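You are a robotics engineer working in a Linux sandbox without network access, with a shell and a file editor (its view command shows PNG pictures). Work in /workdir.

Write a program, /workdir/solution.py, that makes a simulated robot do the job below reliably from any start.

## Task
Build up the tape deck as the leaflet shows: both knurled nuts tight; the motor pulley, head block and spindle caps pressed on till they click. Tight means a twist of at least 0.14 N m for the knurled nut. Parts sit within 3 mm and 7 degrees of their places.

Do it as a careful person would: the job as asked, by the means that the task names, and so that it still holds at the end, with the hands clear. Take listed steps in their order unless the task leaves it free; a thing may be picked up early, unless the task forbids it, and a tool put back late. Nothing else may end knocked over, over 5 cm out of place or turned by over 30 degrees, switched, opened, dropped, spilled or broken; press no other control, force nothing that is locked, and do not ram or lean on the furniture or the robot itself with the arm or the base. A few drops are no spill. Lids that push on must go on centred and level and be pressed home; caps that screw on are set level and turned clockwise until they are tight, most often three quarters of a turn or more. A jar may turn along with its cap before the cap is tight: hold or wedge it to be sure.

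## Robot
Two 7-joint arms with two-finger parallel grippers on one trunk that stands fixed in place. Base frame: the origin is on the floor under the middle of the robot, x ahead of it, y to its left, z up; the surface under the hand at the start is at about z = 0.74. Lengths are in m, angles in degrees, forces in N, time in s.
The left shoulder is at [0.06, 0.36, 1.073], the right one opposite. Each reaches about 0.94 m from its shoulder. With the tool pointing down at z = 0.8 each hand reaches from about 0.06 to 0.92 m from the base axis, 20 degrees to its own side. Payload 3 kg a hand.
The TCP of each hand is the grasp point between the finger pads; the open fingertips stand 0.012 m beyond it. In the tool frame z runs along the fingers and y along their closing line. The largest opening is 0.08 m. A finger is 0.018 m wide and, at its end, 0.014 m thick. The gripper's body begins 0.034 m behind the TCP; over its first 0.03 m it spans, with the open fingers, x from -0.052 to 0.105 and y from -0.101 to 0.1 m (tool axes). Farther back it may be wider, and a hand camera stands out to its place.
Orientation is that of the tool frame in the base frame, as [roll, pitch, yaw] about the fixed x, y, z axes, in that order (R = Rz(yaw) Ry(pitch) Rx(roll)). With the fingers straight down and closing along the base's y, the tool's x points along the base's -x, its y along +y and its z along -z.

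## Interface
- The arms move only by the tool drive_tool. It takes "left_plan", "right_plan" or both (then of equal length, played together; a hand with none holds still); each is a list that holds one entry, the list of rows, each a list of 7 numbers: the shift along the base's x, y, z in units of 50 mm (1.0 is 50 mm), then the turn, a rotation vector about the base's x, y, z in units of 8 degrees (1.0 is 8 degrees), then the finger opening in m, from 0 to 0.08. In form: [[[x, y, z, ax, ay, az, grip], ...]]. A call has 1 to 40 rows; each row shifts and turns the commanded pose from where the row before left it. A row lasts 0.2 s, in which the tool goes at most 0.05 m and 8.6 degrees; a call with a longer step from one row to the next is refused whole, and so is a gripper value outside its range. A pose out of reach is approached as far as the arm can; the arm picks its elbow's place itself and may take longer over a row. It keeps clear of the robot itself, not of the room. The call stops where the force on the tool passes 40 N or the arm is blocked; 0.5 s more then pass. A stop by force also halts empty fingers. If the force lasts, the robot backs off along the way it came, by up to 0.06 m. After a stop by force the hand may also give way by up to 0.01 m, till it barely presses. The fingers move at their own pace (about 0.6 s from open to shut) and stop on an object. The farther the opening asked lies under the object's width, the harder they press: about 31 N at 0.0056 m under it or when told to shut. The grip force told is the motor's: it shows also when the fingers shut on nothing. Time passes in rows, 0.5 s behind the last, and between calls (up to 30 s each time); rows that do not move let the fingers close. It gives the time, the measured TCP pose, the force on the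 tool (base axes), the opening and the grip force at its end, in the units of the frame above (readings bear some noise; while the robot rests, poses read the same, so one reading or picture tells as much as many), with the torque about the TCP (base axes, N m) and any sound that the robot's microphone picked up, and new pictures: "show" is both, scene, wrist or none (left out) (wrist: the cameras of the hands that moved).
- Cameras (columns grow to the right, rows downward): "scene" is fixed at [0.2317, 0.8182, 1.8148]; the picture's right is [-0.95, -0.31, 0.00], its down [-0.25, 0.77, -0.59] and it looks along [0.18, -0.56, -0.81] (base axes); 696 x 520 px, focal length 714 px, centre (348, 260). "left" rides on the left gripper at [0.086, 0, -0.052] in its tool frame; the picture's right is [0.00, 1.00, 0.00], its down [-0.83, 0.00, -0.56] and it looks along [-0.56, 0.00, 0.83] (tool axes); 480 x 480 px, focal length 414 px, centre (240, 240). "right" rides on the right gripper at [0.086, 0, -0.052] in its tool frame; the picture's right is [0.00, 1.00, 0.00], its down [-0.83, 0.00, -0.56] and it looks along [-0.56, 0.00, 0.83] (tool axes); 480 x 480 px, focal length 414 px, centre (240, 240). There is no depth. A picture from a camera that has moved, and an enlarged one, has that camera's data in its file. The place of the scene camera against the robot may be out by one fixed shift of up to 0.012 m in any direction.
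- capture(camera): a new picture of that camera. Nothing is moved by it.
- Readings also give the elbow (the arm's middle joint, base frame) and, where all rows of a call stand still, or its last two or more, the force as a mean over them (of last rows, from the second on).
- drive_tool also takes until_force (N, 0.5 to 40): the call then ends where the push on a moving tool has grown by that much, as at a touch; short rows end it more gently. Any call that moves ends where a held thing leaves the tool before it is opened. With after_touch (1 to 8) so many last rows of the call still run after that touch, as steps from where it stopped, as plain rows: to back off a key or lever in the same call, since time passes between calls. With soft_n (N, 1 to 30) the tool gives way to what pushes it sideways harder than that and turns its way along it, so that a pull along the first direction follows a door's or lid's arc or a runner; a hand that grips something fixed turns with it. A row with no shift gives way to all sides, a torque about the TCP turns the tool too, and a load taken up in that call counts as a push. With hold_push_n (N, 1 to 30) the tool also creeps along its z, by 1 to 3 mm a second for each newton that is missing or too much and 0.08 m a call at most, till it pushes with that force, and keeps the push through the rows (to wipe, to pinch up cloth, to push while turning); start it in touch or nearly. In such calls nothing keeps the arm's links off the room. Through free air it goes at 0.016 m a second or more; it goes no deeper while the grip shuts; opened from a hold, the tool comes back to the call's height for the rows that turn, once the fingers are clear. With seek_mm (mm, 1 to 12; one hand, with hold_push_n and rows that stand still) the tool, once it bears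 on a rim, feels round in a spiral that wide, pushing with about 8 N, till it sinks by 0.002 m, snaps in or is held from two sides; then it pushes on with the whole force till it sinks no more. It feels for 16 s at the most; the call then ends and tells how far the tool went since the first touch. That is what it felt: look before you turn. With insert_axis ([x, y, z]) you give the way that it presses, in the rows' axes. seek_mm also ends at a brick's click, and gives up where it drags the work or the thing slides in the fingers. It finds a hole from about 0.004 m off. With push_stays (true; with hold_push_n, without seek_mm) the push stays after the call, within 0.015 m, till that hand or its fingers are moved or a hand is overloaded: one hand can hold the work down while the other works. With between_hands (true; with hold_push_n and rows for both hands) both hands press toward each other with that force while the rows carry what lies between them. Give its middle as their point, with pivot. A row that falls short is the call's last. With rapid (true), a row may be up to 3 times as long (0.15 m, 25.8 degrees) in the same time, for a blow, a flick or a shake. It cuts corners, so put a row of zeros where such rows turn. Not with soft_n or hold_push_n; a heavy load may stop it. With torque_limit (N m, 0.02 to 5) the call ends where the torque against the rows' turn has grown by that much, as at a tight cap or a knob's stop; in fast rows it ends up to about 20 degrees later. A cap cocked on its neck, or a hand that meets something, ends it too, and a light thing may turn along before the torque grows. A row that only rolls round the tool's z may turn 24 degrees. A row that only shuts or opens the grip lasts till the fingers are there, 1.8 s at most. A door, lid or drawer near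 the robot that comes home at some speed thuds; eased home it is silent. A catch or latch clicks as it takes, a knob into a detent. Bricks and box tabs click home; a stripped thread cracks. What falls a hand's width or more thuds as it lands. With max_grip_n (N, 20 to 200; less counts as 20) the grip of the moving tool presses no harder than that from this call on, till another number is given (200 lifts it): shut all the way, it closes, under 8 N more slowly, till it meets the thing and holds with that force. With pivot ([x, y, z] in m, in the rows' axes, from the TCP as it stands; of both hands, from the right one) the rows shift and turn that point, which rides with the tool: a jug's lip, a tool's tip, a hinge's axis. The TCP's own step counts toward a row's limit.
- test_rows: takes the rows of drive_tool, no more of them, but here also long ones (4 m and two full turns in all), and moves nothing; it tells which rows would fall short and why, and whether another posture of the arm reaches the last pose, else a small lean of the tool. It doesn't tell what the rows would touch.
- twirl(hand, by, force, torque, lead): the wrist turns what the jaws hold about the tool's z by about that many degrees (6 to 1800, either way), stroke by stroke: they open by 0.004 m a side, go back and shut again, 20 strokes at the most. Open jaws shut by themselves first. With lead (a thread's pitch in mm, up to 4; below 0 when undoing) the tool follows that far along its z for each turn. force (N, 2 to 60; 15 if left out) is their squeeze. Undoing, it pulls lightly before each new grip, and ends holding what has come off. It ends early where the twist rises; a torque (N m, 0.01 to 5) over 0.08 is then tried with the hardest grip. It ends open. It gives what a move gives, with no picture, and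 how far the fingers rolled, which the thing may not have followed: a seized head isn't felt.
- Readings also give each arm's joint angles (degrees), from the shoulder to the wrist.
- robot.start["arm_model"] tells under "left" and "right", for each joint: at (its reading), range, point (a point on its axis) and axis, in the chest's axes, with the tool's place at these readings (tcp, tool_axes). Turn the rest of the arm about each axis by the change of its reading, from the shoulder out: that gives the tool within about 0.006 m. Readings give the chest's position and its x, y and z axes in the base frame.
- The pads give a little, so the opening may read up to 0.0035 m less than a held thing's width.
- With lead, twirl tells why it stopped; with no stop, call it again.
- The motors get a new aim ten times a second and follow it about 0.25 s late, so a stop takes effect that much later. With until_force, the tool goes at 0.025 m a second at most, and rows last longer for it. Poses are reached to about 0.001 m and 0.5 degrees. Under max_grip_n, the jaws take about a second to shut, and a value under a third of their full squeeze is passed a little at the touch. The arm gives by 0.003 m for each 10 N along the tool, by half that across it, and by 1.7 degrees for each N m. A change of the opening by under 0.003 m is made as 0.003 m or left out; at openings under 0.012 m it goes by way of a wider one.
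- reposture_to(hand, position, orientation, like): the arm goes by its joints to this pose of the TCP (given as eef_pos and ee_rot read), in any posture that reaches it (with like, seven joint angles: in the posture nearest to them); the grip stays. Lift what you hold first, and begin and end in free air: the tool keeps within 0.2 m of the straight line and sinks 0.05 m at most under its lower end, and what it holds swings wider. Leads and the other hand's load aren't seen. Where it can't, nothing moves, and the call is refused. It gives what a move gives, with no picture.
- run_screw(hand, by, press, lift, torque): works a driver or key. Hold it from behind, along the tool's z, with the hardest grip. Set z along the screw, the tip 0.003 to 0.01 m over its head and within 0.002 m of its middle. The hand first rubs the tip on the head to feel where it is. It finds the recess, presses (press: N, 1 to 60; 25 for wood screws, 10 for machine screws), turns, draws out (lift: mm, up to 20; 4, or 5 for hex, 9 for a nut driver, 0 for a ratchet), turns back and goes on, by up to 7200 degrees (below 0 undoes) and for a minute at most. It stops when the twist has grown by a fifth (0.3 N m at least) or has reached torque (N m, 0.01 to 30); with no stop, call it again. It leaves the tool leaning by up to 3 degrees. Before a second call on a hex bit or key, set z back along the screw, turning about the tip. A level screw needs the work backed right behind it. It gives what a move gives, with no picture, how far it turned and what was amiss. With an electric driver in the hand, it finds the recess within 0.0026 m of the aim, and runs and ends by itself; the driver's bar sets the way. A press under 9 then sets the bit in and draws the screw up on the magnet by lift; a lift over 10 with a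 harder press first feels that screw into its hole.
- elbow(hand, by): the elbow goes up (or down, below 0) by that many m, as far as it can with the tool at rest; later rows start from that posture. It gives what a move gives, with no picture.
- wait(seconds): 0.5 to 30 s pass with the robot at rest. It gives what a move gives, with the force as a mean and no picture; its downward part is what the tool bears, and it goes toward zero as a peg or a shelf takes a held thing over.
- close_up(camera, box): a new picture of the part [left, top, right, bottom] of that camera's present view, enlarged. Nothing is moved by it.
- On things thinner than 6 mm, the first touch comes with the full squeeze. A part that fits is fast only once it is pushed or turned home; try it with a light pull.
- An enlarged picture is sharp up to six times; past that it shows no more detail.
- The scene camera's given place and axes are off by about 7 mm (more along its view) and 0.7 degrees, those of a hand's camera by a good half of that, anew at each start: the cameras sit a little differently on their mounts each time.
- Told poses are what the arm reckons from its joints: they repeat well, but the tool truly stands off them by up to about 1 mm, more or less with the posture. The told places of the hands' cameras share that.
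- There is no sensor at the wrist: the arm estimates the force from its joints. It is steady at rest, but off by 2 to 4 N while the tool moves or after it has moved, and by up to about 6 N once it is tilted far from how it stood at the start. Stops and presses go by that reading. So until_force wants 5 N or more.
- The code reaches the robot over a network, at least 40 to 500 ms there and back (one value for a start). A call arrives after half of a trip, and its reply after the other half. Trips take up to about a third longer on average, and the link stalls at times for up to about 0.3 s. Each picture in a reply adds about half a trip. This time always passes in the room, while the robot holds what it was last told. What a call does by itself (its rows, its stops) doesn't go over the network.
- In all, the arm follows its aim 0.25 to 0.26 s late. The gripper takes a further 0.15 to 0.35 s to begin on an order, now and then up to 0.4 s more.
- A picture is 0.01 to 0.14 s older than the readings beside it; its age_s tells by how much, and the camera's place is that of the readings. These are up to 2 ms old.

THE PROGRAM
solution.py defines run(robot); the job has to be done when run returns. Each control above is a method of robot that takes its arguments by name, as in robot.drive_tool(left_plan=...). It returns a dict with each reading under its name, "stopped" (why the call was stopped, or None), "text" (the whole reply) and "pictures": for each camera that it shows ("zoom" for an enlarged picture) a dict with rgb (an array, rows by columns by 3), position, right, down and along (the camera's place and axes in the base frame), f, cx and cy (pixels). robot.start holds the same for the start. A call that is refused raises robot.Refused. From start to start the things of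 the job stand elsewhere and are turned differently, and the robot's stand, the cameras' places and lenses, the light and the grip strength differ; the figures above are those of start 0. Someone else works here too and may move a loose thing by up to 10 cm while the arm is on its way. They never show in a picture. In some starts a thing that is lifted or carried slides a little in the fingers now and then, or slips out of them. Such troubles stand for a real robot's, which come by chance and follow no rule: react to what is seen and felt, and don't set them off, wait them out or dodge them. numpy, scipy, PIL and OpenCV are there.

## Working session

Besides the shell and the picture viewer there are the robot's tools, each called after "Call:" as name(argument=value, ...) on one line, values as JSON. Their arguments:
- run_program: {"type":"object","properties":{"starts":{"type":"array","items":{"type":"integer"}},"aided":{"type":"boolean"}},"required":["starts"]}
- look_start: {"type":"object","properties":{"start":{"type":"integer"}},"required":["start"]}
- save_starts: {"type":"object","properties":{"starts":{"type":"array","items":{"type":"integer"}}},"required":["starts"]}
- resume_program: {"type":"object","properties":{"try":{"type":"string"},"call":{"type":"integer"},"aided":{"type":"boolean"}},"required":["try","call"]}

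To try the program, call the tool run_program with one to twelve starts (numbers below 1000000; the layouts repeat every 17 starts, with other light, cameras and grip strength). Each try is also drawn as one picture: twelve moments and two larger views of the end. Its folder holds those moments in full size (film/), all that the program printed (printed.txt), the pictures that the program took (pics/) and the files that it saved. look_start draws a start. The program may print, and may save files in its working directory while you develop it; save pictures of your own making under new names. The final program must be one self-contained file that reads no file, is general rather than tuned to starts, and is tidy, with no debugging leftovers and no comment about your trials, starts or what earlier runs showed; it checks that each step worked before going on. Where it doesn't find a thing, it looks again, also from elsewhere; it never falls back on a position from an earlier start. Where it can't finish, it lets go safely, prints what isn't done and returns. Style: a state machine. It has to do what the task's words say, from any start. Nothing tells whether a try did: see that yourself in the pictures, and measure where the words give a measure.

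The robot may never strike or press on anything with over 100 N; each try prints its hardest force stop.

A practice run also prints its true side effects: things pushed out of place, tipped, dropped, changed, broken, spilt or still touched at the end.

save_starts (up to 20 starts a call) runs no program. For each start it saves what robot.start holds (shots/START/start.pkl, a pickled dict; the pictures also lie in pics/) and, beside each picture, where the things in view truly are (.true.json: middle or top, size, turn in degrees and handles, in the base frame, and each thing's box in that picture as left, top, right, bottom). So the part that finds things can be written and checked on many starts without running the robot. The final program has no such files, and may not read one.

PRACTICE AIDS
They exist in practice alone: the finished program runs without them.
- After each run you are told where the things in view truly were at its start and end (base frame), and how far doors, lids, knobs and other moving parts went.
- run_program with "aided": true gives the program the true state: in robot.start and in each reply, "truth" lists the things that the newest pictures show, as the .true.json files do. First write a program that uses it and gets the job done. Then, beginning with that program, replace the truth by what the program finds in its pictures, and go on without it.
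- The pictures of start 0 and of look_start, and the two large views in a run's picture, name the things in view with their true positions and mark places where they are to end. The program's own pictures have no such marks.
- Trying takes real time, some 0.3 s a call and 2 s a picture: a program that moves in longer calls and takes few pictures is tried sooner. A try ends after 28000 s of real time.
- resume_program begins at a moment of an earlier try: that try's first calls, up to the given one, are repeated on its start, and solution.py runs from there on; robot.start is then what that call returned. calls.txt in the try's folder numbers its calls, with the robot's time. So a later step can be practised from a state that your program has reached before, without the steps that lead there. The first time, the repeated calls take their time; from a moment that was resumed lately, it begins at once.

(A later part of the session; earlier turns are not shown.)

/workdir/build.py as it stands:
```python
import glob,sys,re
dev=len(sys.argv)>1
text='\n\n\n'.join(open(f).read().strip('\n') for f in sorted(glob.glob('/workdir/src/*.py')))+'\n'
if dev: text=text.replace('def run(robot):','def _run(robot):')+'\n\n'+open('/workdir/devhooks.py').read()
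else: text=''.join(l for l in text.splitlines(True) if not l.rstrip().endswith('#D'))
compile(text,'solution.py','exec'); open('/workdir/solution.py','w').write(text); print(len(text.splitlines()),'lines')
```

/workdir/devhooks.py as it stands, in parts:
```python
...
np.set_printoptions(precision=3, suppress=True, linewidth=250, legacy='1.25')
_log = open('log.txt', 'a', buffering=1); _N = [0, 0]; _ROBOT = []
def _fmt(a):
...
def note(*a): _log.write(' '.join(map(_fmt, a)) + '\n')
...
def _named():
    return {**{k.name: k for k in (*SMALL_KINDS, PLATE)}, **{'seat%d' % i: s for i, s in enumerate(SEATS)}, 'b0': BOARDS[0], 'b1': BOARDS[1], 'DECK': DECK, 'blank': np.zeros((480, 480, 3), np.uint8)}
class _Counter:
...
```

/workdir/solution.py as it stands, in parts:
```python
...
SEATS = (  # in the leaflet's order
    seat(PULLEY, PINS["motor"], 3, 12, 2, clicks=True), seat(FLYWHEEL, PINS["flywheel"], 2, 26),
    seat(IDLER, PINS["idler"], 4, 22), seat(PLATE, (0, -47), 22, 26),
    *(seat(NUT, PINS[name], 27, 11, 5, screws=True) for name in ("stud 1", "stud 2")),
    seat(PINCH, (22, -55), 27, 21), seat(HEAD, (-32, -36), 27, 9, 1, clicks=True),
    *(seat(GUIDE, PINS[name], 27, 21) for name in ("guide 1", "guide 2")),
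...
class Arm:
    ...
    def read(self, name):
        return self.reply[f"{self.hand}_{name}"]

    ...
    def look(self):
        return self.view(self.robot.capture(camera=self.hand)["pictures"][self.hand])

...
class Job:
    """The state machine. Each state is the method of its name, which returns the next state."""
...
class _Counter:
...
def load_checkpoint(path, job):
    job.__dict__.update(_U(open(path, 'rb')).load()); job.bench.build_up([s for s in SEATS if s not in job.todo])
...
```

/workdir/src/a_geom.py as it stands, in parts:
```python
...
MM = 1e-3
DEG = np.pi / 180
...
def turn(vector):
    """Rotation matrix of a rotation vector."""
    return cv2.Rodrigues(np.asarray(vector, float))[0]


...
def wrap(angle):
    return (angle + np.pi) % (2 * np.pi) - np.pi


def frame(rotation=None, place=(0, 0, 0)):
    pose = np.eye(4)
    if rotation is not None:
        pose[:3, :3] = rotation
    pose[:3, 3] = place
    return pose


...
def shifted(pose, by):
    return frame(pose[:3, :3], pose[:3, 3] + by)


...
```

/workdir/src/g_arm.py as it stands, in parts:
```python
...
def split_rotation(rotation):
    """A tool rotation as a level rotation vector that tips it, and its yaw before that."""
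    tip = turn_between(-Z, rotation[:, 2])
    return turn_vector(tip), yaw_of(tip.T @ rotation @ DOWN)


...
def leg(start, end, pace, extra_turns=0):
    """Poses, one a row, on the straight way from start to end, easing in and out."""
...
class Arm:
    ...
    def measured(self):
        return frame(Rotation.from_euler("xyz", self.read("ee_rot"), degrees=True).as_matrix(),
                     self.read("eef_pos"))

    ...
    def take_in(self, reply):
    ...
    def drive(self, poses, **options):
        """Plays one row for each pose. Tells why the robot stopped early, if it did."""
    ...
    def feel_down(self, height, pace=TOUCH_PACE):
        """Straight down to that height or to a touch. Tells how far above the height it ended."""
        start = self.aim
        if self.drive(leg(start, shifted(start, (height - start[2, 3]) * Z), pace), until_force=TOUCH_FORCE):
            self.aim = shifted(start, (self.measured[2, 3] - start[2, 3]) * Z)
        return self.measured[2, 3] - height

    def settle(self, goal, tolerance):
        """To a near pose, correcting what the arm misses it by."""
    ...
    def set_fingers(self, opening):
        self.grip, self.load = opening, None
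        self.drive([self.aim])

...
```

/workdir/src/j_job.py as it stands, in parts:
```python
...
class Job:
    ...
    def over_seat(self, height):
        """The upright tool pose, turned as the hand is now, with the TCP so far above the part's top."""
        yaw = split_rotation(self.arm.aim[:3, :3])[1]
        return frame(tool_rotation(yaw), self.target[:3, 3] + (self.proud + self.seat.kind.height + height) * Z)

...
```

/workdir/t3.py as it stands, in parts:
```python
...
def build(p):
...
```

```bash
cd /workdir && grep -v "^    " runs/018_start39/log.txt | cut -c1-260 | head -150
```

```text
SURVEY t=0 motor pulley
calibrated 0.7281 [0.576 0.081 0.741] ([ 2.881  0.585 -6.806 -2.057  3.489  6.081] [ 1.489  2.096  1.263 -2.618 -0.208  4.   ])
  stock ((head plate [0.566 0.38  0.765] 0 461 False) (reel table [ 0.563 -0.252  0.766] 0 424 False) (reel table [ 0.525 -0.129  0.767] 0 396 False) (idler wheel [ 0.441 -0.177  0.761] 0 319 False) (flywheel [ 0.438 -0.116  0.774] 0 252 False) (guide roller [
CHOOSE t=66 motor pulley
INSPECT t=66 motor pulley
  closer 2 ((motor  85 157) (motor  85 156) (motor  85 155) (motor  85 155) (motor  85 155) (motor  76 15) (motor  54 -2))
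  fine [ 684.789 -181.616  759.61 ] [-0.254 -0.964  0.073] low 10.25
PICK t=110 motor pulley
  grasp right lean -30 yaw 75.23 w 0.0158 0.0298 held [-9.38   0.    13.831] v 12.85
  hover 0.8716 0.9997 [-0.736 -1.784  0.347]
  grasped 0.0146 40.9
  held 0.859 1 [-0.169  0.452 -0.025] [ 0.564 -1.683  0.884] at [-9.321  0.452 13.118]
FIT t=129 motor pulley
SET_DOWN t=129 motor pulley
  rest lean 52.5 yaw -60 [ 0.689 -0.182  0.765] tilt 5.119
  settle [-0.264 -0.386 -0.45 ] [ 0.016  0.042 -0.14 ]
  reply right stopped in row 13 (right hand): the force on the tool changed by as much as was asked; the commanded pose now lies on the row's line, as far along as  None [ 689.8 -181.3  767.7] 0.0146
INSPECT t=144 motor pulley
  closer 2 ((motor  0 178) (motor  0 177) (motor  12 34) (motor  11 30) (motor  178 29) (motor  177 18) (motor  156 -5))
  fine [ 686.592 -177.371  763.89 ] [-0.006  0.     1.   ] low 11.2
PICK t=150 motor pulley
  grasp right lean 3.587e-06 yaw 105 w 0.0158 0.0298 held [ 0.     0.    14.327] v 4.172
  hover 0.8442 0.8837 [-0.306 -0.821  0.403]
  grasped 0.0148 41.6
  held 0.8471 0.9937 [ 1.232  0.54  -0.406] [-0.079 -0.105 -0.   ] at [ 1.379  0.54  13.966]
FIT t=164 motor pulley
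  held 0.7989 0.9809 [-0.583 -0.015 -0.223] [-0.012 -2.249  0.   ] at [ 0.796  0.525 13.743]
  deck 0.7807 0.3829 [-0.112 -0.833 -0.033 -0.974]
  settle [ 0.103  0.604 -0.116] [-0.099 -0.253 -0.065]
  settle [-0.159  0.006 -0.317] [0.058 0.225 0.4  ]
  reply right stopped in row 11 (right hand): the force on the tool changed by as much as was asked; the commanded pose now lies on the row's line, as far along as  None [540.   62.3 795.1] 0.0148
  proud 1.78 xy [0.532 1.283]
PRESS t=175 motor pulley
  reply right None snap [540.6  62.  793.6] 0.0148
  press 16 (-1.3 -4 16.4) 0.7936
RELEASE t=177 motor pulley
CHECK t=181 motor pulley
  deck 0.794 0.3264 [ 0.039 -1.045  0.247 -0.319]
  check 0.8248 1 [0.195 0.067 0.718] 1.287
CHOOSE t=181 flywheel
INSPECT t=181 flywheel
  closer 2 ((flywhe 0 294) (flywhe 0 293) (flywhe 0 207) (flywhe 28 13) (flywhe 28 9) (flywhe 22 3) (flywhe 26 1))
  fine [ 438.047 -116.67   775.591] [-0.001  0.003  1.   ] low 11.86
PICK t=188 flywheel
  grasp right lean 7.456e-05 yaw 30 w 0.0098 0.0238 held [ 0.  0. 36.] v 4.6
  hover 0.7585 0.9228 [-0.853  0.682  0.573]
  grasped 0.0097 41.2
  held 0.7759 0.944 [0.257 0.599 0.234] [-0.151  0.546  0.001] at [ 0.331  0.599 36.222]
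FIT t=202 flywheel
  held 0.7388 0.9395 [ 0.007 -0.056  0.059] [ 0.148  0.034 -0.001] at [ 0.338  0.542 36.281]
  deck 0.719 0.5669 [-0.655 -0.137  0.053 -0.802]
  settle [-0.409 -0.738 -0.145] [-0.021 -0.048 -0.16 ]
  settle [-0.118  0.346 -0.417] [ 0.008 -0.047  0.34 ]
  proud -0.5845 xy [0.28  0.757]
RELEASE t=212 flywheel
CHECK t=216 flywheel
  deck 0.6738 0.5306 [-0.435 -0.169  0.207 -0.777]
  check 0.7495 0.9242 [-0.308 -0.641  0.482] 0.1314
CHOOSE t=216 idler wheel
INSPECT t=216 idler wheel
  closer 2 ((idler  0 391) (idler  0 390) (idler  179 331) (idler  179 331) (idler  179 328) (idler  3 211) (idler  157 120))
  fine [ 439.873 -176.722  763.166] [-0.005 -0.001  1.   ] low 12.44
PICK t=224 idler wheel
  grasp right lean -0.0003558 yaw -5.876e-05 w 0.0138 0.0278 held [ 0.  0. 22.] v 4.202
  hover 0.7853 1 [-0.27   0.098 -0.271]
  grasped 0.0123 40.7
  held 0.8557 0.9954 [-0.263  0.704  1.189] [-0.504  0.637  0.006] at [-0.151  0.704 23.966]
FIT t=236 idler wheel
  held 0.8252 0.994 [-0.206  0.005  0.23 ] [-0.076  0.023  0.001] at [-0.357  0.709 24.196]
  deck 0.7366 0.8969 [-0.517 -0.059  0.086 -0.683]
  settle [ 0.226 -0.35   0.34 ] [-0.259 -0.046 -0.089]
  reply right stopped in row 6 (right hand): the force on the tool changed by as much as was asked; the commanded pose now lies on the row's line, as far along as t None [553.1  85.  825.4] 0.0123
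  proud 20.47 xy [0.581 0.857]
  reply right stopped in row 2 (right hand): it sank and bears again, or is held from two sides; the commanded pose is now the measured one None [552.6  84.5 804.4] 0.0123
  proud -0.5344 xy [0.181 0.357]
RELEASE t=249 idler wheel
CHECK t=252 idler wheel
  deck 0.7079 0.9395 [-0.61   0.048  0.18  -0.583]
  check 0.8307 0.9924 [-0.001 -0.665  1.21 ] 0.7006
CHOOSE t=252 head plate
INSPECT t=252 head plate
  closer 2 ((head p 0 464) (head p 0 354))
  fine [565.763 380.556 764.644] [ 0.001 -0.001  1.   ] low 21.42
PICK t=265 head plate
  grasp left lean -0.0003498 yaw 179.9 w 0.044 0.058 held [13.5 -0.   7.5] v 4.292
  hover 0.8518 0.9503 [-0.409  0.692  0.062]
  grasped 0.0436 41.2
  held 0.8275 0.8808 [ 0.085 -0.462 -0.236] [-0.214 -0.202  0.349] at [13.384 -0.462  7.567]
FIT t=278 head plate
  held 0.8145 0.9462 [ 0.085 -0.001  0.037] [ 0.127  0.053 -0.053] at [13.469 -0.463  7.603]
  deck 0.6674 0.423 [ 0.368  0.326 -0.21  -0.983]
  settle [-0.113 -0.11   0.734] [-0.039  0.1   -0.173]
  proud -0.09918 xy [-0.106  0.381]
RELEASE t=291 head plate
CHECK t=294 head plate
  deck 0.646 0.8563 [ 0.457  0.29  -0.662 -0.023]
  check 0.8312 0.9683 [0.404 0.589 0.385] 0.1044
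CHOOSE t=294 knurled nut
INSPECT t=294 knurled nut
  closer 2 ((knurle 10 82) (knurle 7 81) (knurle 10 81) (knurle 7 81) (knurle 5 80) (knurle 5 77) (guide  26 28))
  fine [690.654 291.898 759.239] [-0.049  0.003  0.999] low 11.33
PICK t=300 knurled nut
  grasp left lean 5.854e-05 yaw -45.55 w 0.018 0.032 held [ 0.  -0.  14.5] v 4.205
  hover 0.6215 0.6836 [-0.071 -0.408  0.276]
  grasped 0.0178 40.6
  held 0.7916 0.6515 [ 0.411 -0.346 -0.246] [-0.314  0.513  0.003] at [ 0.45  -0.346 13.814]
FIT t=313 knurled nut
  held 0.7287 0.9982 [ 0.121 -0.016 -0.073] [-0.065  0.092  0.001] at [ 0.57  -0.362 13.741]
  deck 0.6522 0.5347 [ 0.663  1.449 -0.215 -4.88 ]
  settle [-0.206 -0.044 -0.214] [-0.013 -0.229 -0.118]
  reply left stopped in row 7 (left hand): the force on the tool changed by as much as was asked; the commanded pose now lies on the row's line, as far along as th None [673.9  84.2 822.2] 0.0178
  proud 5.044 xy [-1.351  0.032]
RELEASE t=321 knurled nut
CHECK t=324 knurled nut
  deck 0.6236 0.4854 [ 0.664  1.671 -0.064 -5.606]
  check 0.6665 0.8568 [-0.461 -0.112  4.613] 1.099
TIGHTEN t=324 knurled nut
  settle [ 0.154  0.185 -0.13 ] [-0.01   0.227 -0.044]
  twirl time: 394.3
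left_eef_pos: [0.6736, 0.0837, 0.8214]
left_ee_rot: [179.7, -0.2, -63.4]
left_ft_force: [0.5, -1.4, -0.1]
left_mean force: [0.67, -1.4, -0.23]
left_ft_torque: [-0.14, 0.11, -0.05]
left_grip_width: 0.0289
left_grasp_force: 0.1
left_joint angles: [-9.5, 49.5, 39.3, 95.7, -38.9, 49.3, -197.1]
left_elbow: [0.3469, 0.3551, 1.2301]
right_eef_pos: [0.3799, -0.5786, 1.1394]
right_ee_rot: [-179.9, -0.3, -179.8]
right_ft_force: [1.5, 0.5, 0.4]
right_mean force: [1.66, 0.59, 0.33]
right_ft_torque: [-0.2, 0.16, 0.14]
right_grip_width: 0.0233
right_grasp_force: 0.0
right_joint angles: [-140.1, 
  twirl time: 455.4
left_eef_pos: [0.6731, 0.0838, 0.8198]
left_ee_rot: [-179.9, 0.6, -63.3]
left_ft_force: [1.0, -0.3, 0.0]
left_mean force: [0.94, -0.36, 0.06]
left_ft_torque: [-0.1, 0.02, -0.01]
left_grip_width: 0.0289
left_grasp_force: 0.1
left_joint angles: [-11.0, 51.1, 41.8, 95.0, -42.4, 51.3, -195.1]
left_elbow: [0.35, 0.3602, 1.224]
right_eef_pos: [0.3799, -0.5786, 1.1394]
right_ee_rot: [-179.9, -0.3, -179.8]
right_ft_force: [0.9, 0.1, 1.8]
right_mean force: [0.99, 0.15, 1.8]
```

View /workdir/runs/018_start39/film.png

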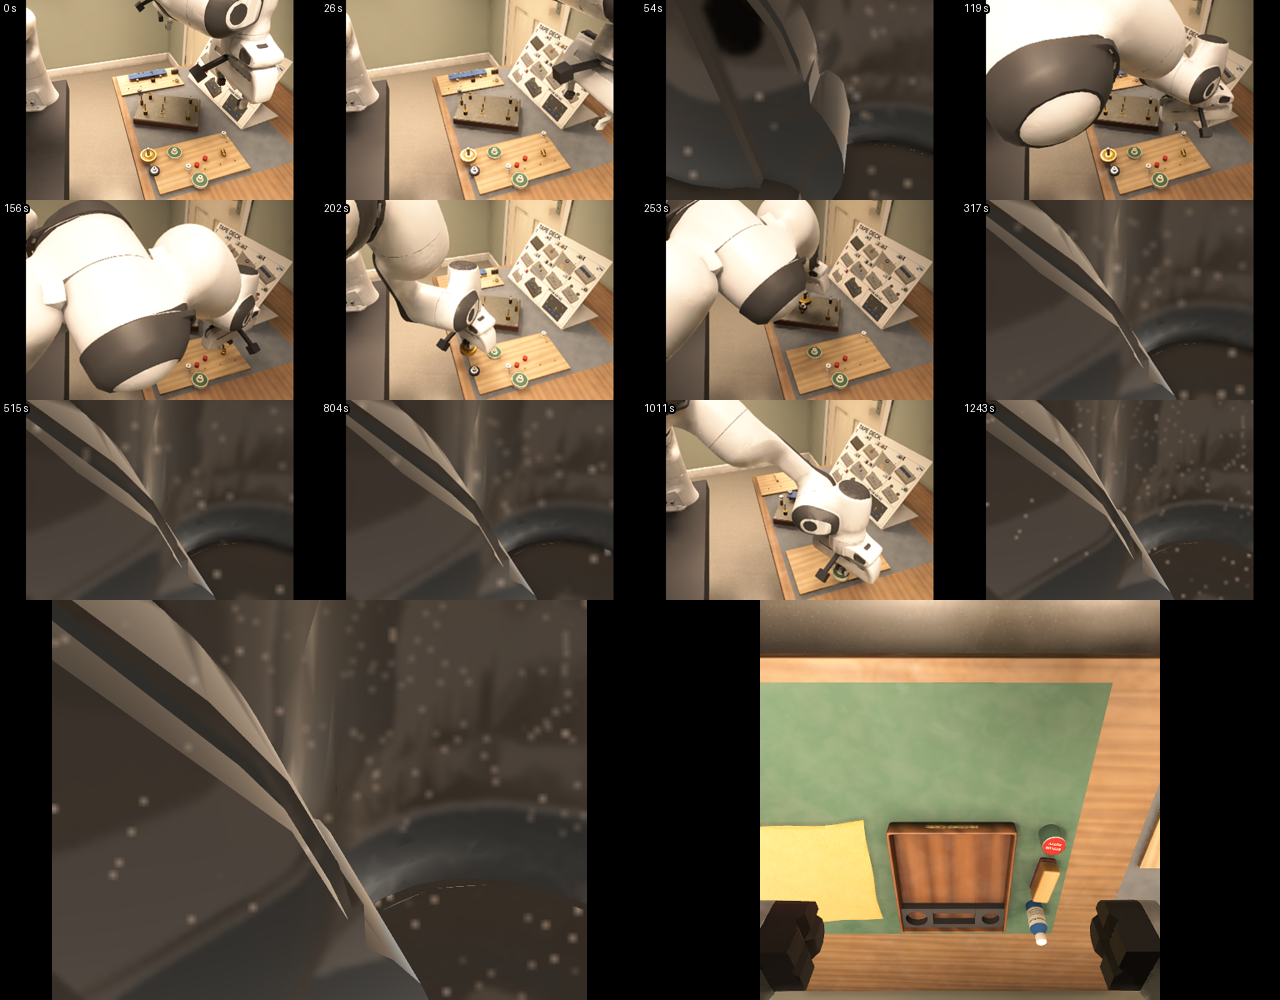

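```bash
cd /workdir && grep -v "^    " runs/018_start39/log.txt | grep -vE "^(left|right)_|^chest" | sed -E 's/stopped in row ([0-9]+) \((left|right) hand\): the force on the tool changed.*as far along as.{0,12} None/touch/' | cut -c1-200 | tail -n +124 | grep -vE "^(CHOOSE|RELEASE|PICK|FIT)|grasped|  fine"
```

```text
TIGHTEN t=458 knurled nut
  settle [-0.16   0.321  0.122] [-0.045 -0.072 -0.022]
  reply left the twist at the wrist rose to the torque asked for None [673.2  83.5 820. ] 0.0289
  twirl time: 488.0
CHECK t=491 knurled nut
  deck 0.6836 1.012 [ 0.055  1.715 -0.215 -4.968]
  check 0.7118 0.9907 [ 0.261 -0.058  0.172] 0.6158
INSPECT t=491 knurled nut
  closer 2 ((knurle 1 113) (knurle 2 112) (knurle 2 112) (knurle 2 112) (knurle 2 111) (knurle 4 94) (knurle 24 29))
  grasp left lean 5.229e-05 yaw -74.98 w 0.018 0.032 held [-0.  -0.  14.5] v 4.299
  hover 0.727 0.6888 [-0.122  0.162  0.235]
  held 0.8274 0.6597 [ 0.167 -0.361 -0.261] [-0.17   0.667  0.002] at [ 0.74  -0.361 13.946]
  held 0.7938 0.9549 [ 0.007 -0.034  0.003] [-0.162  0.04   0.002] at [ 0.747 -0.395 13.949]
  deck 0.6573 1.004 [-0.495 -0.236  0.129 -3.254]
  settle [-0.284  0.05   0.436] [ 0.154 -0.022 -0.226]
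  reply left touch [521.8 162.8 827.6] 0.0179
  proud 9.856 xy [-0.276  0.001]
  reply left stopped in row 2 (left hand): it sank and bears again, or is held from two sides; the commanded pose is now the measured one None [520.9 163.2 822.2] 0.0179
  reply left touch [520.9 163.2 822.2] 0.0179
  proud 4.456 xy [-1.176  0.401]
CHECK t=524 knurled nut
  deck 0.649 1.343 [-0.413  0.093 -0.033 -1.484]
  check 0.6721 0.9995 [-0.408  0.119  4.86 ] 1.209
TIGHTEN t=524 knurled nut
  settle [ 0.508  0.019 -0.146] [ 0.053 -0.069  0.1  ]
  settle [-0.586  0.217 -0.137] [ 0.052 -0.075  0.1  ]
  settle [ 0.277 -0.193 -0.286] [ 0.074 -0.049  0.078]
  twirl time: 596.6
  twirl time: 657.7
CHECK t=660 knurled nut
  deck 0.6754 0.9697 [ 0.318  0.416  0.214 -2.247]
  check 0.7462 0.9576 [-0.011 -0.421  0.374] 0.9464
TIGHTEN t=660 knurled nut
  settle [-0.483 -0.457 -0.359] [-0.228  0.054 -0.037]
  settle [ 0.55  -0.024 -0.289] [ 0.268 -0.048  0.004]
  settle [-0.319  0.326  0.63 ] [-0.241  0.073 -0.024]
  reply left the twist at the wrist rose to the torque asked for None [520.7 163.4 820.5] 0.0289
  twirl time: 724.0
CHECK t=727 knurled nut
  deck 0.6723 1.086 [-0.456  0.197  0.051 -2.189]
  check 0.6866 0.9855 [-0.3    0.069 -0.065] 0.843
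INSPECT t=727 pinch roller
  closer 2 ((pinch  0 183) (pinch  0 183) (pinch  12 83) (pinch  15 80) (pinch  14 75) (pinch  16 71) (pinch  24 31))
  grasp left lean 5.584e-06 yaw 30 w 0.0202 0.0342 held [ 0.  0. 15.] v 4.565
  hover 0.7821 0.9976 [ 0.352 -0.163  0.093]
  held 0.8311 0.9559 [-0.191 -0.497  0.019] [ 0.041 -0.061 -0.   ] at [-0.144 -0.497 15.984]
  held 0.8532 0.998 [-0.103 -0.039  0.028] [ 0.025 -0.188  0.   ] at [-0.247 -0.536 16.012]
  deck 0.6969 1.466 [ 0.278  0.434  0.3   -1.451]
  settle [ 0.471  0.103 -0.25 ] [ 0.038 -0.059 -0.195]
  proud -0.4589 xy [-0.597  0.032]
CHECK t=760 pinch roller
  deck 0.6907 1.425 [ 0.389  0.381  0.151 -1.207]
  check 0.8269 0.9487 [-0.056 -0.11  -0.148] 0.3894
INSPECT t=760 head block
  closer 2 ((head b 3 152) (head b 3 152) (head b 19 79) (head b 29 77) (head b 77 42) (head b 28 42) (head b 103 36))
  grasp left lean 4.965e-05 yaw -3.299 w 0.0219 0.0359 held [ 0.    -1.95  16.432] v 4.201
  hover 0.8002 0.7716 [ 0.134 -0.174 -0.694]
  held 0.8341 0.6905 [ 0.162 -0.561 -0.198] [-0.354  0.471  0.313] at [ 0.098 -2.511 16.348]
  held 0.8309 0.8521 [-0.066  0.056  0.085] [-0.242  0.03   0.053] at [ 0.032 -2.456 16.433]
  deck 0.6612 1.225 [-0.351  0.345  0.09  -3.336]
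  settle [-0.715  0.244 -0.026] [-0.045 -0.032  0.067]
  settle [ 0.37   0.119 -0.031] [-0.051 -0.026  0.053]
  proud 0.1644 xy [-0.281  0.107]
PRESS t=788 head block
  press 16 (-2.9 2.4 15.6) 0.82
  reply left None snap [621.9 100.8 818.9] 0.0215
  press 23 (-6.2 3.9 22.7) 0.8189
TROUBLE the left arm did not get through: out of reach
RECOVER t=796 head block
CHECK t=798 head block
  deck 0.6665 1.437 [-0.171  0.375 -0.173 -4.264]
  check 0.8223 0.7026 [ 0.121  0.424 -0.466] 1.022
SURVEY t=798 guide roller
calibrated 0.7184 [0.576 0.081 0.741] ()
  stock ((reel table [ 0.525 -0.13   0.766] 0 417 False) (reel table [ 0.562 -0.252  0.766] 0 403 False) (guide roller [ 0.727 -0.105  0.762] 0 205 False) (guide roller [ 0.547 -0.199  0.761] 0 200 Fa
INSPECT t=832 guide roller
  closer 2 ((guide  0 217) (guide  0 217) (knurle 9 69) (guide  26 45) (guide  26 33) (guide  30 30) (guide  29 28))
  grasp right lean -6.48e-05 yaw 90 w 0.0156 0.0296 held [-0. -0. 14.] v 4.468
  hover 0.8226 0.9986 [ 0.55  -2.293 -0.689]
  held 0.8994 0.7906 [-1.051  0.551  0.687] [-0.102 -0.808 -0.001] at [-1.271  0.551 14.575]
  held 0.8135 0.7689 [-0.169 -0.027  0.131] [0.121 0.079 0.002] at [-1.44   0.524 14.705]
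  deck 0.6917 0.6878 [-0.12   0.724  0.181 -4.057]
  settle [0.57  0.405 0.128] [-0.121 -0.231 -0.023]
  settle [-0.634 -0.34   0.61 ] [ 0.047  0.206 -0.023]
  settle [ 0.137 -0.55  -0.639] [ 0.034  0.236 -0.022]
  settle [0.171 0.636 0.821] [-0.135 -0.232  0.487]
  proud -0.2386 xy [-0.165  0.379]
CHECK t=903 guide roller
  deck 0.6906 0.6077 [-0.085  0.625  0.18  -2.811]
  check 0.8489 0.9949 [-0.413 -0.252  0.52 ] 0.5538
INSPECT t=903 guide roller
  closer 2 ((guide  0 219) (guide  0 219) (knurle 10 55) (guide  19 45) (guide  24 44) (guide  25 41) (guide  23 40))
  grasp right lean -0.0002568 yaw -30 w 0.0156 0.0296 held [-0.  0. 17.] v 4.569
  hover 0.8321 0.9263 [-0.552  1.048 -0.585]
  held 0.8028 0.6934 [-0.396  0.579  0.744] [-0.104 -0.363 -0.001] at [-0.941  0.579 17.437]
  held 0.8048 0.8976 [-0.275 -0.03   0.211] [-0.055 -0.033 -0.   ] at [-1.215  0.549 17.648]
  deck 0.7295 1.196 [-0.912 -0.264 -0.311  1.489]
  settle [-0.826  0.217  0.371] [-0.146 -0.076  0.287]
  settle [ 0.281 -0.116  0.317] [-0.116 -0.089 -0.217]
  reply right touch [475.5 134.1 840.7] 0.014
  proud 19.63 xy [0.134 0.498]
  reply right stopped in row 2 (right hand): it sank and bears again, or is held from two sides; the commanded pose is now the measured one None [474.9 134.  821.4] 0.014
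  proud 0.3261 xy [-0.266  0.498]
CHECK t=941 guide roller
  deck 0.7305 1.083 [-0.884 -0.47  -0.301 -0.603]
  check 0.8402 0.9998 [-0.565 -0.158  1.21 ] 0.5707
INSPECT t=941 reel table
  closer 2 ((reel t 0 403) (reel t 0 403) (reel t 16 54) (reel t 19 42) (reel t 20 33) (guide  7 26) (knurle 25 25))
  grasp right lean -8.118e-05 yaw 105 w 0.0138 0.0278 held [ 0.   0.  27.5] v 4.337
  hover 0.7939 0.9728 [ 0.118 -1.286  0.834]
  held 0.8126 0.9027 [0.222 0.581 0.173] [-0.011 -0.324 -0.   ] at [-0.515  0.581 27.948]
  held 0.7736 0.8824 [-0.733 -0.157 -0.86 ] [ 0.32  -2.772  0.013] at [-1.248  0.424 27.088]
  deck 0.7127 0.6667 [-0.509  0.076  0.305 -1.728]
  settle [-0.12  -0.346 -0.26 ] [-0.236  0.026  0.213]
  reply right touch [624.9  -4.9 837.5] 0.0127
  proud 15.34 xy [-0.305  0.686]
  reply right stopped in row 2 (right hand): it sank and bears again, or is held from two sides; the commanded pose is now the measured one None [624.8  -5.2 822.6] 0.0126
  proud 0.4414 xy [-0.305  0.386]
CHECK t=986 reel table
  deck 0.7098 0.5787 [-0.678  0.031  0.454 -2.768]
  check 0.8034 0.9806 [-0.182 -0.055  0.472] 0.8902
INSPECT t=986 reel table
  closer 2 ((reel t 0 410) (reel t 0 410) (reel t 6 106) (reel t 10 74) (reel t 19 52) (reel t 20 47) (reel t 16 46))
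  grasp right lean -0.0002944 yaw 30 w 0.0138 0.0278 held [ 0.  -0.  27.5] v 4.339
  hover 0.7947 0.9785 [-1.07  -0.567  0.856]
  held 0.8054 0.8713 [-0.664  0.453 -0.478] [ 0.235 -2.769  0.009] at [-0.532  0.453 27.564]
  held 0.7701 0.9469 [ 0.067 -0.015 -0.058] [-0.012  0.051 -0.001] at [-0.464  0.438 27.506]
  deck 0.7115 0.9295 [-0.833 -0.67   0.254  0.547]
  settle [ 0.249 -0.731 -0.341] [-0.225  0.303 -0.042]
  settle [-0.626  0.665 -0.101] [ 0.282  0.172 -0.041]
  settle [-0.02  -0.449  0.136] [ 0.156 -0.35  -0.034]
  reply right touch [476.8  73.1 836.6] 0.0129
  proud 14.12 xy [-0.066  0.654]
  reply right stopped in row 2 (right hand): it sank and bears again, or is held from two sides; the commanded pose is now the measured one None [476.7  72.5 823.1] 0.013
  proud 0.6173 xy [-0.066  0.054]
CHECK t=1032 reel table
  deck 0.7366 0.8679 [-0.869 -0.629 -0.015  0.963]
  check 0.8339 0.9991 [-0.555 -0.164  0.511] 0.6116
INSPECT t=1032 spindle cap
  closer 2 ((spindl 0 204) (spindl 0 204) (spindl 179 139) (spindl 179 139) (spindl 14 52) (spindl 14 51) (spindl 157 20))
  grasp right lean -0.0001013 yaw 30 w 0.015 0.029 held [ 0.  0. 14.] v 4.504
  hover 0.8708 0.9994 [ 0.092  0.316 -0.153]
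  held 0.9171 0.9341 [-1.668  0.471 -0.428] [ 0.182 -1.232  0.004] at [-1.777  0.471 14.104]
  held 0.8709 0.9728 [-0.112 -0.028  0.009] [ 0.086 -0.243  0.002] at [-1.889  0.443 14.113]
  deck 0.7856 0.961 [-0.787 -0.262  0.59  -2.826]
  settle [-0.134 -0.234 -0.321] [-0.071  0.12   0.031]
  proud -0.7864 xy [1.842 1.911]
PRESS t=1064 spindle cap
  reply right None snap [625.5  -4.6 833.8] 0.014
  press 16 (1.2 0.1 15.2) 0.8338
TROUBLE the right arm did not get through: out of reach
RECOVER t=1070 spindle cap
CHECK t=1072 spindle cap
  deck 0.7337 1.165 [-0.821 -0.125  0.559 -3.114]
  check 0.8371 0.9941 [0.174 0.006 0.574] 0.4111
SURVEY t=1072 spindle cap
TROUBLE the deck is not in sight
RECOVER t=1110 spindle cap
SURVEY t=1128 spindle cap
calibrated 0.6846 [0.575 0.081 0.741] ()
  stock ((spindle cap [ 0.579 -0.198  0.759] 0 169 False))
INSPECT t=1160 spindle cap
  closer 2 ((spindl 0 193) (spindl 0 192) (spindl 179 135) (spindl 179 135) (spindl 14 51) (spindl 14 51) (spindl 165 30))
  grasp right lean -6.158e-05 yaw -15 w 0.015 0.029 held [-0. -0. 14.] v 4.524
  hover 0.8555 1 [ 0.503 -0.247 -0.035]
  held 0.8821 0.9577 [-0.962  0.503 -0.02 ] [ 0.079 -0.309 -0.   ] at [-1.081  0.503 14.185]
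  held 0.8563 0.9644 [-0.074  0.007  0.059] [0.03  0.035 0.   ] at [-1.156  0.51  14.245]
  deck 0.7165 1.494 [-1.115 -0.594  0.489  1.818]
  settle [ 0.21   0.203 -0.065] [-0.095  0.002 -0.009]
  proud -0.4366 xy [1.296 2.131]
PRESS t=1217 spindle cap
  reply right None snap [476.5  73.4 834.1] 0.0137
  press 16 (1.4 1.1 14) 0.8341
CHECK t=1222 spindle cap
  deck 0.7402 1.367 [-0.969 -0.788  0.432  1.338]
  check 0.8192 0.9849 [ 0.099 -0.05   0.506] 0.5549
REVIEW t=1222 ()
  review motor pulley ((0.7932 0.9808 0.1269) (0.7849 0.8748 0.1265) (0.7698 0.7185 0.1271))
  review flywheel ((0.7592 0.8465 0.2207) (0.6968 0.8852 0.2688) (0.6985 0.6841 0.2573))
  review idler wheel ((0.8196 0.9953 0.3949) (0.8271 0.9729 0.3558) (0.8022 0.8213 0.3545))
  review head plate ((0.7453 0.9955 0.5992) (0.8761 0.9931 0.6091) (0.8376 0.9953 0.6227))
  review knurled nut ((0.6369 0.7095 0.1085) (0.5754 0.7691 0.1082) (0.7243 0.8887 0.1054))
  review knurled nut ((0.7132 0.9137 0.1009) (0.7299 0.8433 0.1081) (0.7475 0.8205 0.1087))
  review pinch roller ((0.7958 0.8194 0.1271) (0.8182 0.8454 0.114) (0.848 0.7309 0.1042))
  review head block ((0.7269 0.6292 0.2138) (0.7733 0.7299 0.1942) (0.8172 0.5504 0.1934))
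  review guide roller ((0.801 1 0.1696) (0.7757 1 0.168) (0.7505 1 0.1625))
  review guide roller ((0.7309 1 0.1493) (0.7283 0.9984 0.1648) (0.7542 0.9933 0.1692))
  review reel table ((0.7892 0.9754 0.3952) (0.806 0.9818 0.4105) (0.9015 0.9885 0.4471))
  review reel table ((0.8879 0.9767 0.4456) (0.8688 0.976 0.4418) (0.7921 0.9355 0.4011))
  review spindle cap ((0.7847 0.9652 0.09612) (0.7844 0.9956 0.1087) (0.8313 0.7931 0.1199))
  review spindle cap ((0.8405 0.9758 0.1121) (0.8153 0.795 0.1214) (0.8435 0.9857 0.1009))
LEAVE t=1234 ()
```

```bash
cd /workdir && ls runs/018_start39/ck | tr '\n' ' ' | cut -c1-2400; echo; grep -B1 -A1 -E "^(PICK|FIT|INSPECT|SURVEY|CHOOSE)" runs/018_start39/log.txt | grep -E "^[A-Z]|call" | paste - - | awk '{print $1,$2,$NF}' | tr '\n' ';' | cut -c1-2000; du -sh runs/018_start39/*
cat > mkexp.py <<'E'
"""python mkexp.py file.py : solution.py = dev build + experiment (defines exp(job, robot)); job is loaded from resume.txt"""
import sys,subprocess
subprocess.run(['python','/workdir/build.py','dev'])
s=open('/workdir/solution.py').read()+'\n'+open(sys.argv[1]).read()+'''
def run(robot):
    _ROBOT.append(_Counter(robot))
    if 'arm_model' in robot.start: return exp(Job(_ROBOT[0]), _ROBOT[0])
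    path = open('/workdir/resume.txt').read().strip(); job = Job.__new__(Job); load_checkpoint(path, job)
    _N[1] = int(path.split('/')[-1][:4]); exp(job, _ROBOT[0])
'''
open('/workdir/solution.py','w').write(s)
E
```

```text
0000_SURVEY.pkl 0104_CHOOSE.pkl 0104_INSPECT.pkl 0112_PICK.pkl 0121_FIT.pkl 0121_SET_DOWN.pkl 0127_INSPECT.pkl 0133_PICK.pkl 0142_FIT.pkl 0151_PRESS.pkl 0152_RELEASE.pkl 0154_CHECK.pkl 0156_CHOOSE.pkl 0156_INSPECT.pkl 0162_PICK.pkl 0171_FIT.pkl 0180_RELEASE.pkl 0182_CHECK.pkl 0184_CHOOSE.pkl 0184_INSPECT.pkl 0190_PICK.pkl 0199_FIT.pkl 0208_RELEASE.pkl 0210_CHECK.pkl 0212_CHOOSE.pkl 0212_INSPECT.pkl 0220_PICK.pkl 0229_FIT.pkl 0236_RELEASE.pkl 0238_CHECK.pkl 0240_CHOOSE.pkl 0240_INSPECT.pkl 0246_PICK.pkl 0255_FIT.pkl 0262_RELEASE.pkl 0264_CHECK.pkl 0266_TIGHTEN.pkl 0274_CHECK.pkl 0276_TIGHTEN.pkl 0283_CHECK.pkl 0285_CHOOSE.pkl 0285_INSPECT.pkl 0291_PICK.pkl 0300_FIT.pkl 0309_RELEASE.pkl 0311_CHECK.pkl 0313_TIGHTEN.pkl 0325_CHECK.pkl 0327_TIGHTEN.pkl 0338_CHECK.pkl 0340_CHOOSE.pkl 0340_INSPECT.pkl 0346_PICK.pkl 0355_FIT.pkl 0362_RELEASE.pkl 0364_CHECK.pkl 0366_CHOOSE.pkl 0366_INSPECT.pkl 0372_PICK.pkl 0381_FIT.pkl 0390_PRESS.pkl 0392_RELEASE.pkl 0394_RECOVER.pkl 0396_CHECK.pkl 0398_SURVEY.pkl 0456_CHOOSE.pkl 0456_INSPECT.pkl 0462_PICK.pkl 0471_FIT.pkl 0484_RELEASE.pkl 0486_CHECK.pkl 0488_CHOOSE.pkl 0488_INSPECT.pkl 0494_PICK.pkl 0503_FIT.pkl 0514_RELEASE.pkl 0516_CHECK.pkl 0518_CHOOSE.pkl 0518_INSPECT.pkl 0524_PICK.pkl 0533_FIT.pkl 0542_RELEASE.pkl 0544_CHECK.pkl 0546_CHOOSE.pkl 0546_INSPECT.pkl 0552_PICK.pkl 0561_FIT.pkl 0574_RELEASE.pkl 0576_CHECK.pkl 0578_CHOOSE.pkl 0578_INSPECT.pkl 0584_PICK.pkl 0593_FIT.pkl 0600_PRESS.pkl 0601_RELEASE.pkl 0603_RECOVER.pkl 0605_CHECK.pkl 0607_SURVEY.pkl 0667_RECOVER.pkl 0668_SURVEY.pkl 0728_CHOOSE.pkl 0728_INSPECT.pkl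 0734_PICK.pkl 0743_FIT.pkl 0750_PRESS.pkl 0751_RELEASE.pkl 0753_CHECK.pkl 0755_CHOOSE.pkl 0755_REVIEW.pkl 0776_LEAVE.pkl 

SURVEY t=0 1;CHOOSE t=66 40;INSPECT t=66 40;PICK t=110 41;FIT t=129 50;INSPECT t=144 50;PICK t=150 52;FIT t=164 53;CHOOSE t=181 54;INSPECT t=181 54;PICK t=188 55;FIT t=202 57;CHOOSE t=216 58;INSPECT t=216 58;PICK t=224 59;FIT t=236 60;CHOOSE t=252 61;INSPECT t=252 61;PICK t=265 62;FIT t=278 62;CHOOSE t=294 63;INSPECT t=294 63;PICK t=300 64;FIT t=313 65;CHOOSE t=491 66;INSPECT t=491 66;PICK t=498 68;FIT t=509 69;CHOOSE t=727 70;INSPECT t=727 70;PICK t=734 72;FIT t=748 73;CHOOSE t=760 73;INSPECT t=760 73;PICK t=767 75;FIT t=779 75;SURVEY t=798 76;CHOOSE t=832 105;INSPECT t=832 105;PICK t=870 108;FIT t=886 110;CHOOSE t=903 111;INSPECT t=903 111;PICK t=911 113;FIT t=923 114;CHOOSE t=941 116;INSPECT t=941 116;PICK t=950 118;FIT t=967 121;CHOOSE t=986 123;INSPECT t=986 123;PICK t=994 126;FIT t=1010 129;CHOOSE t=1032 131;INSPECT t=1032 131;PICK t=1041 134;FIT t=1055 136;SURVEY t=1072 138;call 667 cap;call 668 cap;call 728 cap;call 728 cap;call 734 cap;call 743 ();call 755 186;
20K	runs/018_start39/calls.txt
1.6M	runs/018_start39/ck
2.3M	runs/018_start39/film
1.1M	runs/018_start39/film.png
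36K	runs/018_start39/log.txt
43M	runs/018_start39/o
115M	runs/018_start39/pics
4.0K	runs/018_start39/printed.txt
116K	runs/018_start39/solution.py
```

```bash
cd /workdir && cat > e1.py <<'E'
def extra(r): return {k:v for k,v in r.items() if not any(w in k for w in ('left_','right_','chest','text','pictures','truth','arm_model')) and v is not None}
def exp(job, robot):
    arm=job.arm
    def nut():
        t=robot.capture(camera=arm.hand).get('truth') or []
        t=[x for x in t if x['name']=='knurled nut' and np.linalg.norm(np.array(x['centre'][:2])-job.target[:2,3])<0.02]
        return (t[0]['centre'][2],t[0]['yaw']) if t else None
    def tz(n=10):
        v=[]
        for i in range(n): arm.take_in(robot.wait(seconds=0.5)); v.append(arm.read('ft_torque')[2])
        return '%.3f(%.3f)'%(np.mean(v),np.std(v))
    tool = job.over_seat(1.5 * MM); arm.set_fingers(0.030); arm.settle(shifted(tool, 14 * MM * Z), 0.5 * MM); arm.feel_down(tool[2, 3])
    note('start',nut(),arm.measured[:3,3]*1e3,arm.read('joint angles'))
    for i in range(14):
        r=robot.twirl(hand=arm.hand,by=360,force=30,torque=0.2,lead=0.8); st=arm.take_in(r)
        note('twirl',i,nut(),arm.measured[:3,3]*1e3,extra(r))
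        if i==0: note(r['text'][-500:])
        if st: break
    arm.aim=arm.measured; arm.grip=0.029
    def roll(a,step,**k):
        n=int(abs(a)/step); P=[frame(turn(-np.sign(a)*step*(j+1)*DEG*Z)@arm.aim[:3,:3],arm.aim[:3,3]) for j in range(n)]
        y0=split_rotation(arm.measured[:3,:3])[1]; s=arm.drive(P,**k); return ('turned %.0f'%(-wrap(split_rotation(arm.measured[:3,:3])[1]-y0)/DEG), s and s[:22]+s[30:90], arm.read('ft_torque')[2])
    note('free0',tz())
    for lim in (0.06,0.1,0.15):
        roll(-40,8); note('free',lim,roll(40,4,torque_limit=lim))
    note('free after cw',tz())
    for g,lims in ((20,(0.1,0.2,0.3)),(200,(0.2,0.3,0.45,0.7))):
        for lim in lims:
            arm.grip=0.029; arm.drive([arm.aim]); roll(-40,8); arm.grip=0; arm.drive([arm.aim],max_grip_n=g)
            r=roll(40,2,torque_limit=lim); note('grip',g,arm.read('grasp_force'),'lim',lim,r,nut(),tz(6),arm.measured[2,3]*1e3,arm.reply.get('heard'))
    z=lambda: (arm.measured[2,3]*1e3,arm.aim[2,3]*1e3,arm.read('ft_force'))
    note('before',z())
    for f in (16,23): arm.drive([arm.aim]*6,hold_push_n=f); note('pushed',z(),arm.reply['text'][-300:].split('\n')[-1])
    arm.take_in(robot.wait(seconds=1)); note('waited',z())
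    arm.set_fingers(0.03); note('opened',z())
    arm.drive(leg(arm.aim,shifted(arm.aim,0.02*Z),0.006)); note('lifted',z())
E
python mkexp.py e1.py; echo /workdir/runs/018_start39/ck/0266_TIGHTEN.pkl > resume.txt
```

```text
2328 lines
```

Call:
resume_program(try="018_start39", call=266, aided=true)

```text
start 39: the program crashed; ended at 324 s after 0 calls; force stops 0; side effects: none; picture: runs/019_start39/film.png
truly, at the start (base frame, m): tape deck middle [0.575, 0.081, 0.785], turned 153.0 degrees; brass flywheel middle [0.438, -0.115, 0.773], turned 4.0 degrees; idler wheel middle [0.441, -0.176, 0.76], turned -95.0 degrees; reel table middle [0.526, -0.129, 0.763], turned -108.0 degrees; guide roller middle [0.548, -0.198, 0.759], turned -76.0 degrees; reel table middle [0.564, -0.251, 0.763], turned -85.0 degrees; guide roller middle [0.728, -0.103, 0.759], turned 3.0 degrees; head plate middle [0.565, 0.381, 0.775], turned 0.0 degrees; pinch roller middle [0.579, 0.328, 0.759], turned 155.0 degrees; motor pulley middle [0.685, -0.181, 0.758], turned 76.0 degrees; spindle cap middle [0.616, -0.181, 0.758], turned 131.0 degrees; spindle cap middle [0.579, -0.197, 0.758], turned 77.0 degrees; head block middle [0.708, 0.371, 0.76], turned 177.0 degrees; knurled nut middle [0.495, 0.264, 0.757], turned 119.0 degrees; knurled nut middle [0.691, 0.291, 0.757], turned -67.0 degrees; wheel board middle [0.59, -0.17, 0.748], turned -90.0 degrees
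truly, at the end (base frame, m): tape deck middle [0.575, 0.081, 0.785], turned 153.0 degrees; head plate middle [0.598, 0.124, 0.811], turned 153.0 degrees; pinch roller middle [0.579, 0.328, 0.759], turned 155.0 degrees; head block middle [0.708, 0.371, 0.76], turned 177.0 degrees; knurled nut middle [0.674, 0.084, 0.815], turned -46.0 degrees; tape deck leaflet middle [0.886, 0.131, 0.873], turned -83.0 degrees; wheel board middle [0.59, -0.17, 0.748], turned -90.0 degrees; deck parts board middle [0.565, 0.346, 0.751], turned -90.0 degrees
Traceback (most recent call last):
  File "solution.py", line 2369, in run
    if 'arm_model' in robot.start: return exp(Job(_ROBOT[0]), _ROBOT[0])
                                              ~~~^^^^^^^^^^^
  File "solution.py", line 1974, in __init__
    self.arms = [Arm(robot, hand) for hand in HANDS]
                 ~~~^^^^^^^^^^^^^
  File "solution.py", line 1259, in __init__
    self.lens = View(robot.start["pictures"][hand], self.mount, OPEN)
                     ~~~~~~~~~~~~~~~~~~~~~~~^^^^^^
KeyError: 'left'
```

```bash
cd /workdir && sed -i "s/if 'arm_model' in robot.start:/if robot.start.get('time') == 0:/" mkexp.py devhooks.py && python mkexp.py e1.py
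```

```text
2328 lines
```

Call:
resume_program(try="018_start39", call=266, aided=true)

```text
start 39: the program crashed; ended at 324 s after 0 calls; force stops 0; side effects: none; picture: runs/020_start39/film.png
truly, at the start (base frame, m): tape deck middle [0.575, 0.081, 0.785], turned 153.0 degrees; brass flywheel middle [0.438, -0.115, 0.773], turned 4.0 degrees; idler wheel middle [0.441, -0.176, 0.76], turned -95.0 degrees; reel table middle [0.526, -0.129, 0.763], turned -108.0 degrees; guide roller middle [0.548, -0.198, 0.759], turned -76.0 degrees; reel table middle [0.564, -0.251, 0.763], turned -85.0 degrees; guide roller middle [0.728, -0.103, 0.759], turned 3.0 degrees; head plate middle [0.565, 0.381, 0.775], turned 0.0 degrees; pinch roller middle [0.579, 0.328, 0.759], turned 155.0 degrees; motor pulley middle [0.685, -0.181, 0.758], turned 76.0 degrees; spindle cap middle [0.616, -0.181, 0.758], turned 131.0 degrees; spindle cap middle [0.579, -0.197, 0.758], turned 77.0 degrees; head block middle [0.708, 0.371, 0.76], turned 177.0 degrees; knurled nut middle [0.495, 0.264, 0.757], turned 119.0 degrees; knurled nut middle [0.691, 0.291, 0.757], turned -67.0 degrees; wheel board middle [0.59, -0.17, 0.748], turned -90.0 degrees
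truly, at the end (base frame, m): tape deck middle [0.575, 0.081, 0.785], turned 153.0 degrees; guide roller middle [0.728, -0.103, 0.759], turned 3.0 degrees; head plate middle [0.598, 0.124, 0.811], turned 153.0 degrees; knurled nut middle [0.674, 0.084, 0.815], turned -46.0 degrees; tape deck leaflet middle [0.886, 0.131, 0.873], turned -83.0 degrees; wheel board middle [0.59, -0.17, 0.748], turned -90.0 degrees
Traceback (most recent call last):
  File "solution.py", line 2370, in run
    path = open('/workdir/resume.txt').read().strip(); job = Job.__new__(Job); load_checkpoint(path, job)
                                                                               ~~~~~~~~~~~~~~~^^^^^^^^^^^
  File "solution.py", line 2323, in load_checkpoint
    job.__dict__.update(_U(open(path, 'rb')).load()); job.bench.build_up([s for s in SEATS if s not in job.todo])
                        ~~~~~~~~~~~~~~~~~~~~~~~~~^^
TypeError: pickle not returning string
```

```bash
cd /workdir; cut -c1-420 runs/020_start39/log.txt | grep -v "^  reply"
```

```text
(no output)
```

```bash
cd /workdir && python - <<'E'
s=open('devhooks.py').read()
s=s.replace("'blank': np.zeros((480, 480, 3), np.uint8)}","'blank': _BLANK}").replace("_log = open(","_BLANK = np.zeros((480, 480, 3), np.uint8); _log = open(")
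open('devhooks.py','w').write(s)
E
python mkexp.py e1.py; cat >> solution.py <<'E'
def run(robot):
    r=_Counter(robot); r.start=_pickle.load(open('/workdir/shots/5/start.pkl','rb')); job=Job(r); arm=job.arm
    arm.take_in(robot.wait(seconds=0.5)); arm.look(); arm.grip=0.03
    job.todo=list(SEATS[4:]); job.target=frame(None,(0.6738,0.0838,0.8037)); job.proud=0.0046
    exp(job,r)
E
```

```text
2328 lines
```

Call:
resume_program(try="018_start39", call=266, aided=true)

```text
start 39: the program ran to its end; ended at 658 s after 129 calls; force stops 1, the hardest at 40 N; side effects: td plate is still touched; picture: runs/021_start39/film.png
truly, at the start (base frame, m): tape deck middle [0.575, 0.081, 0.785], turned 153.0 degrees; brass flywheel middle [0.438, -0.115, 0.773], turned 4.0 degrees; idler wheel middle [0.441, -0.176, 0.76], turned -95.0 degrees; reel table middle [0.526, -0.129, 0.763], turned -108.0 degrees; guide roller middle [0.548, -0.198, 0.759], turned -76.0 degrees; reel table middle [0.564, -0.251, 0.763], turned -85.0 degrees; guide roller middle [0.728, -0.103, 0.759], turned 3.0 degrees; head plate middle [0.565, 0.381, 0.775], turned 0.0 degrees; pinch roller middle [0.579, 0.328, 0.759], turned 155.0 degrees; motor pulley middle [0.685, -0.181, 0.758], turned 76.0 degrees; spindle cap middle [0.616, -0.181, 0.758], turned 131.0 degrees; spindle cap middle [0.579, -0.197, 0.758], turned 77.0 degrees; head block middle [0.708, 0.371, 0.76], turned 177.0 degrees; knurled nut middle [0.495, 0.264, 0.757], turned 119.0 degrees; knurled nut middle [0.691, 0.291, 0.757], turned -67.0 degrees; wheel board middle [0.59, -0.17, 0.748], turned -90.0 degrees
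truly, at the end (base frame, m): tape deck middle [0.575, 0.081, 0.785], turned 153.0 degrees; head plate middle [0.598, 0.124, 0.811], turned 153.0 degrees; knurled nut middle [0.674, 0.084, 0.81], turned -83.0 degrees; tape deck leaflet middle [0.886, 0.131, 0.873], turned -83.0 degrees; wheel board middle [0.59, -0.17, 0.748], turned -90.0 degrees
```

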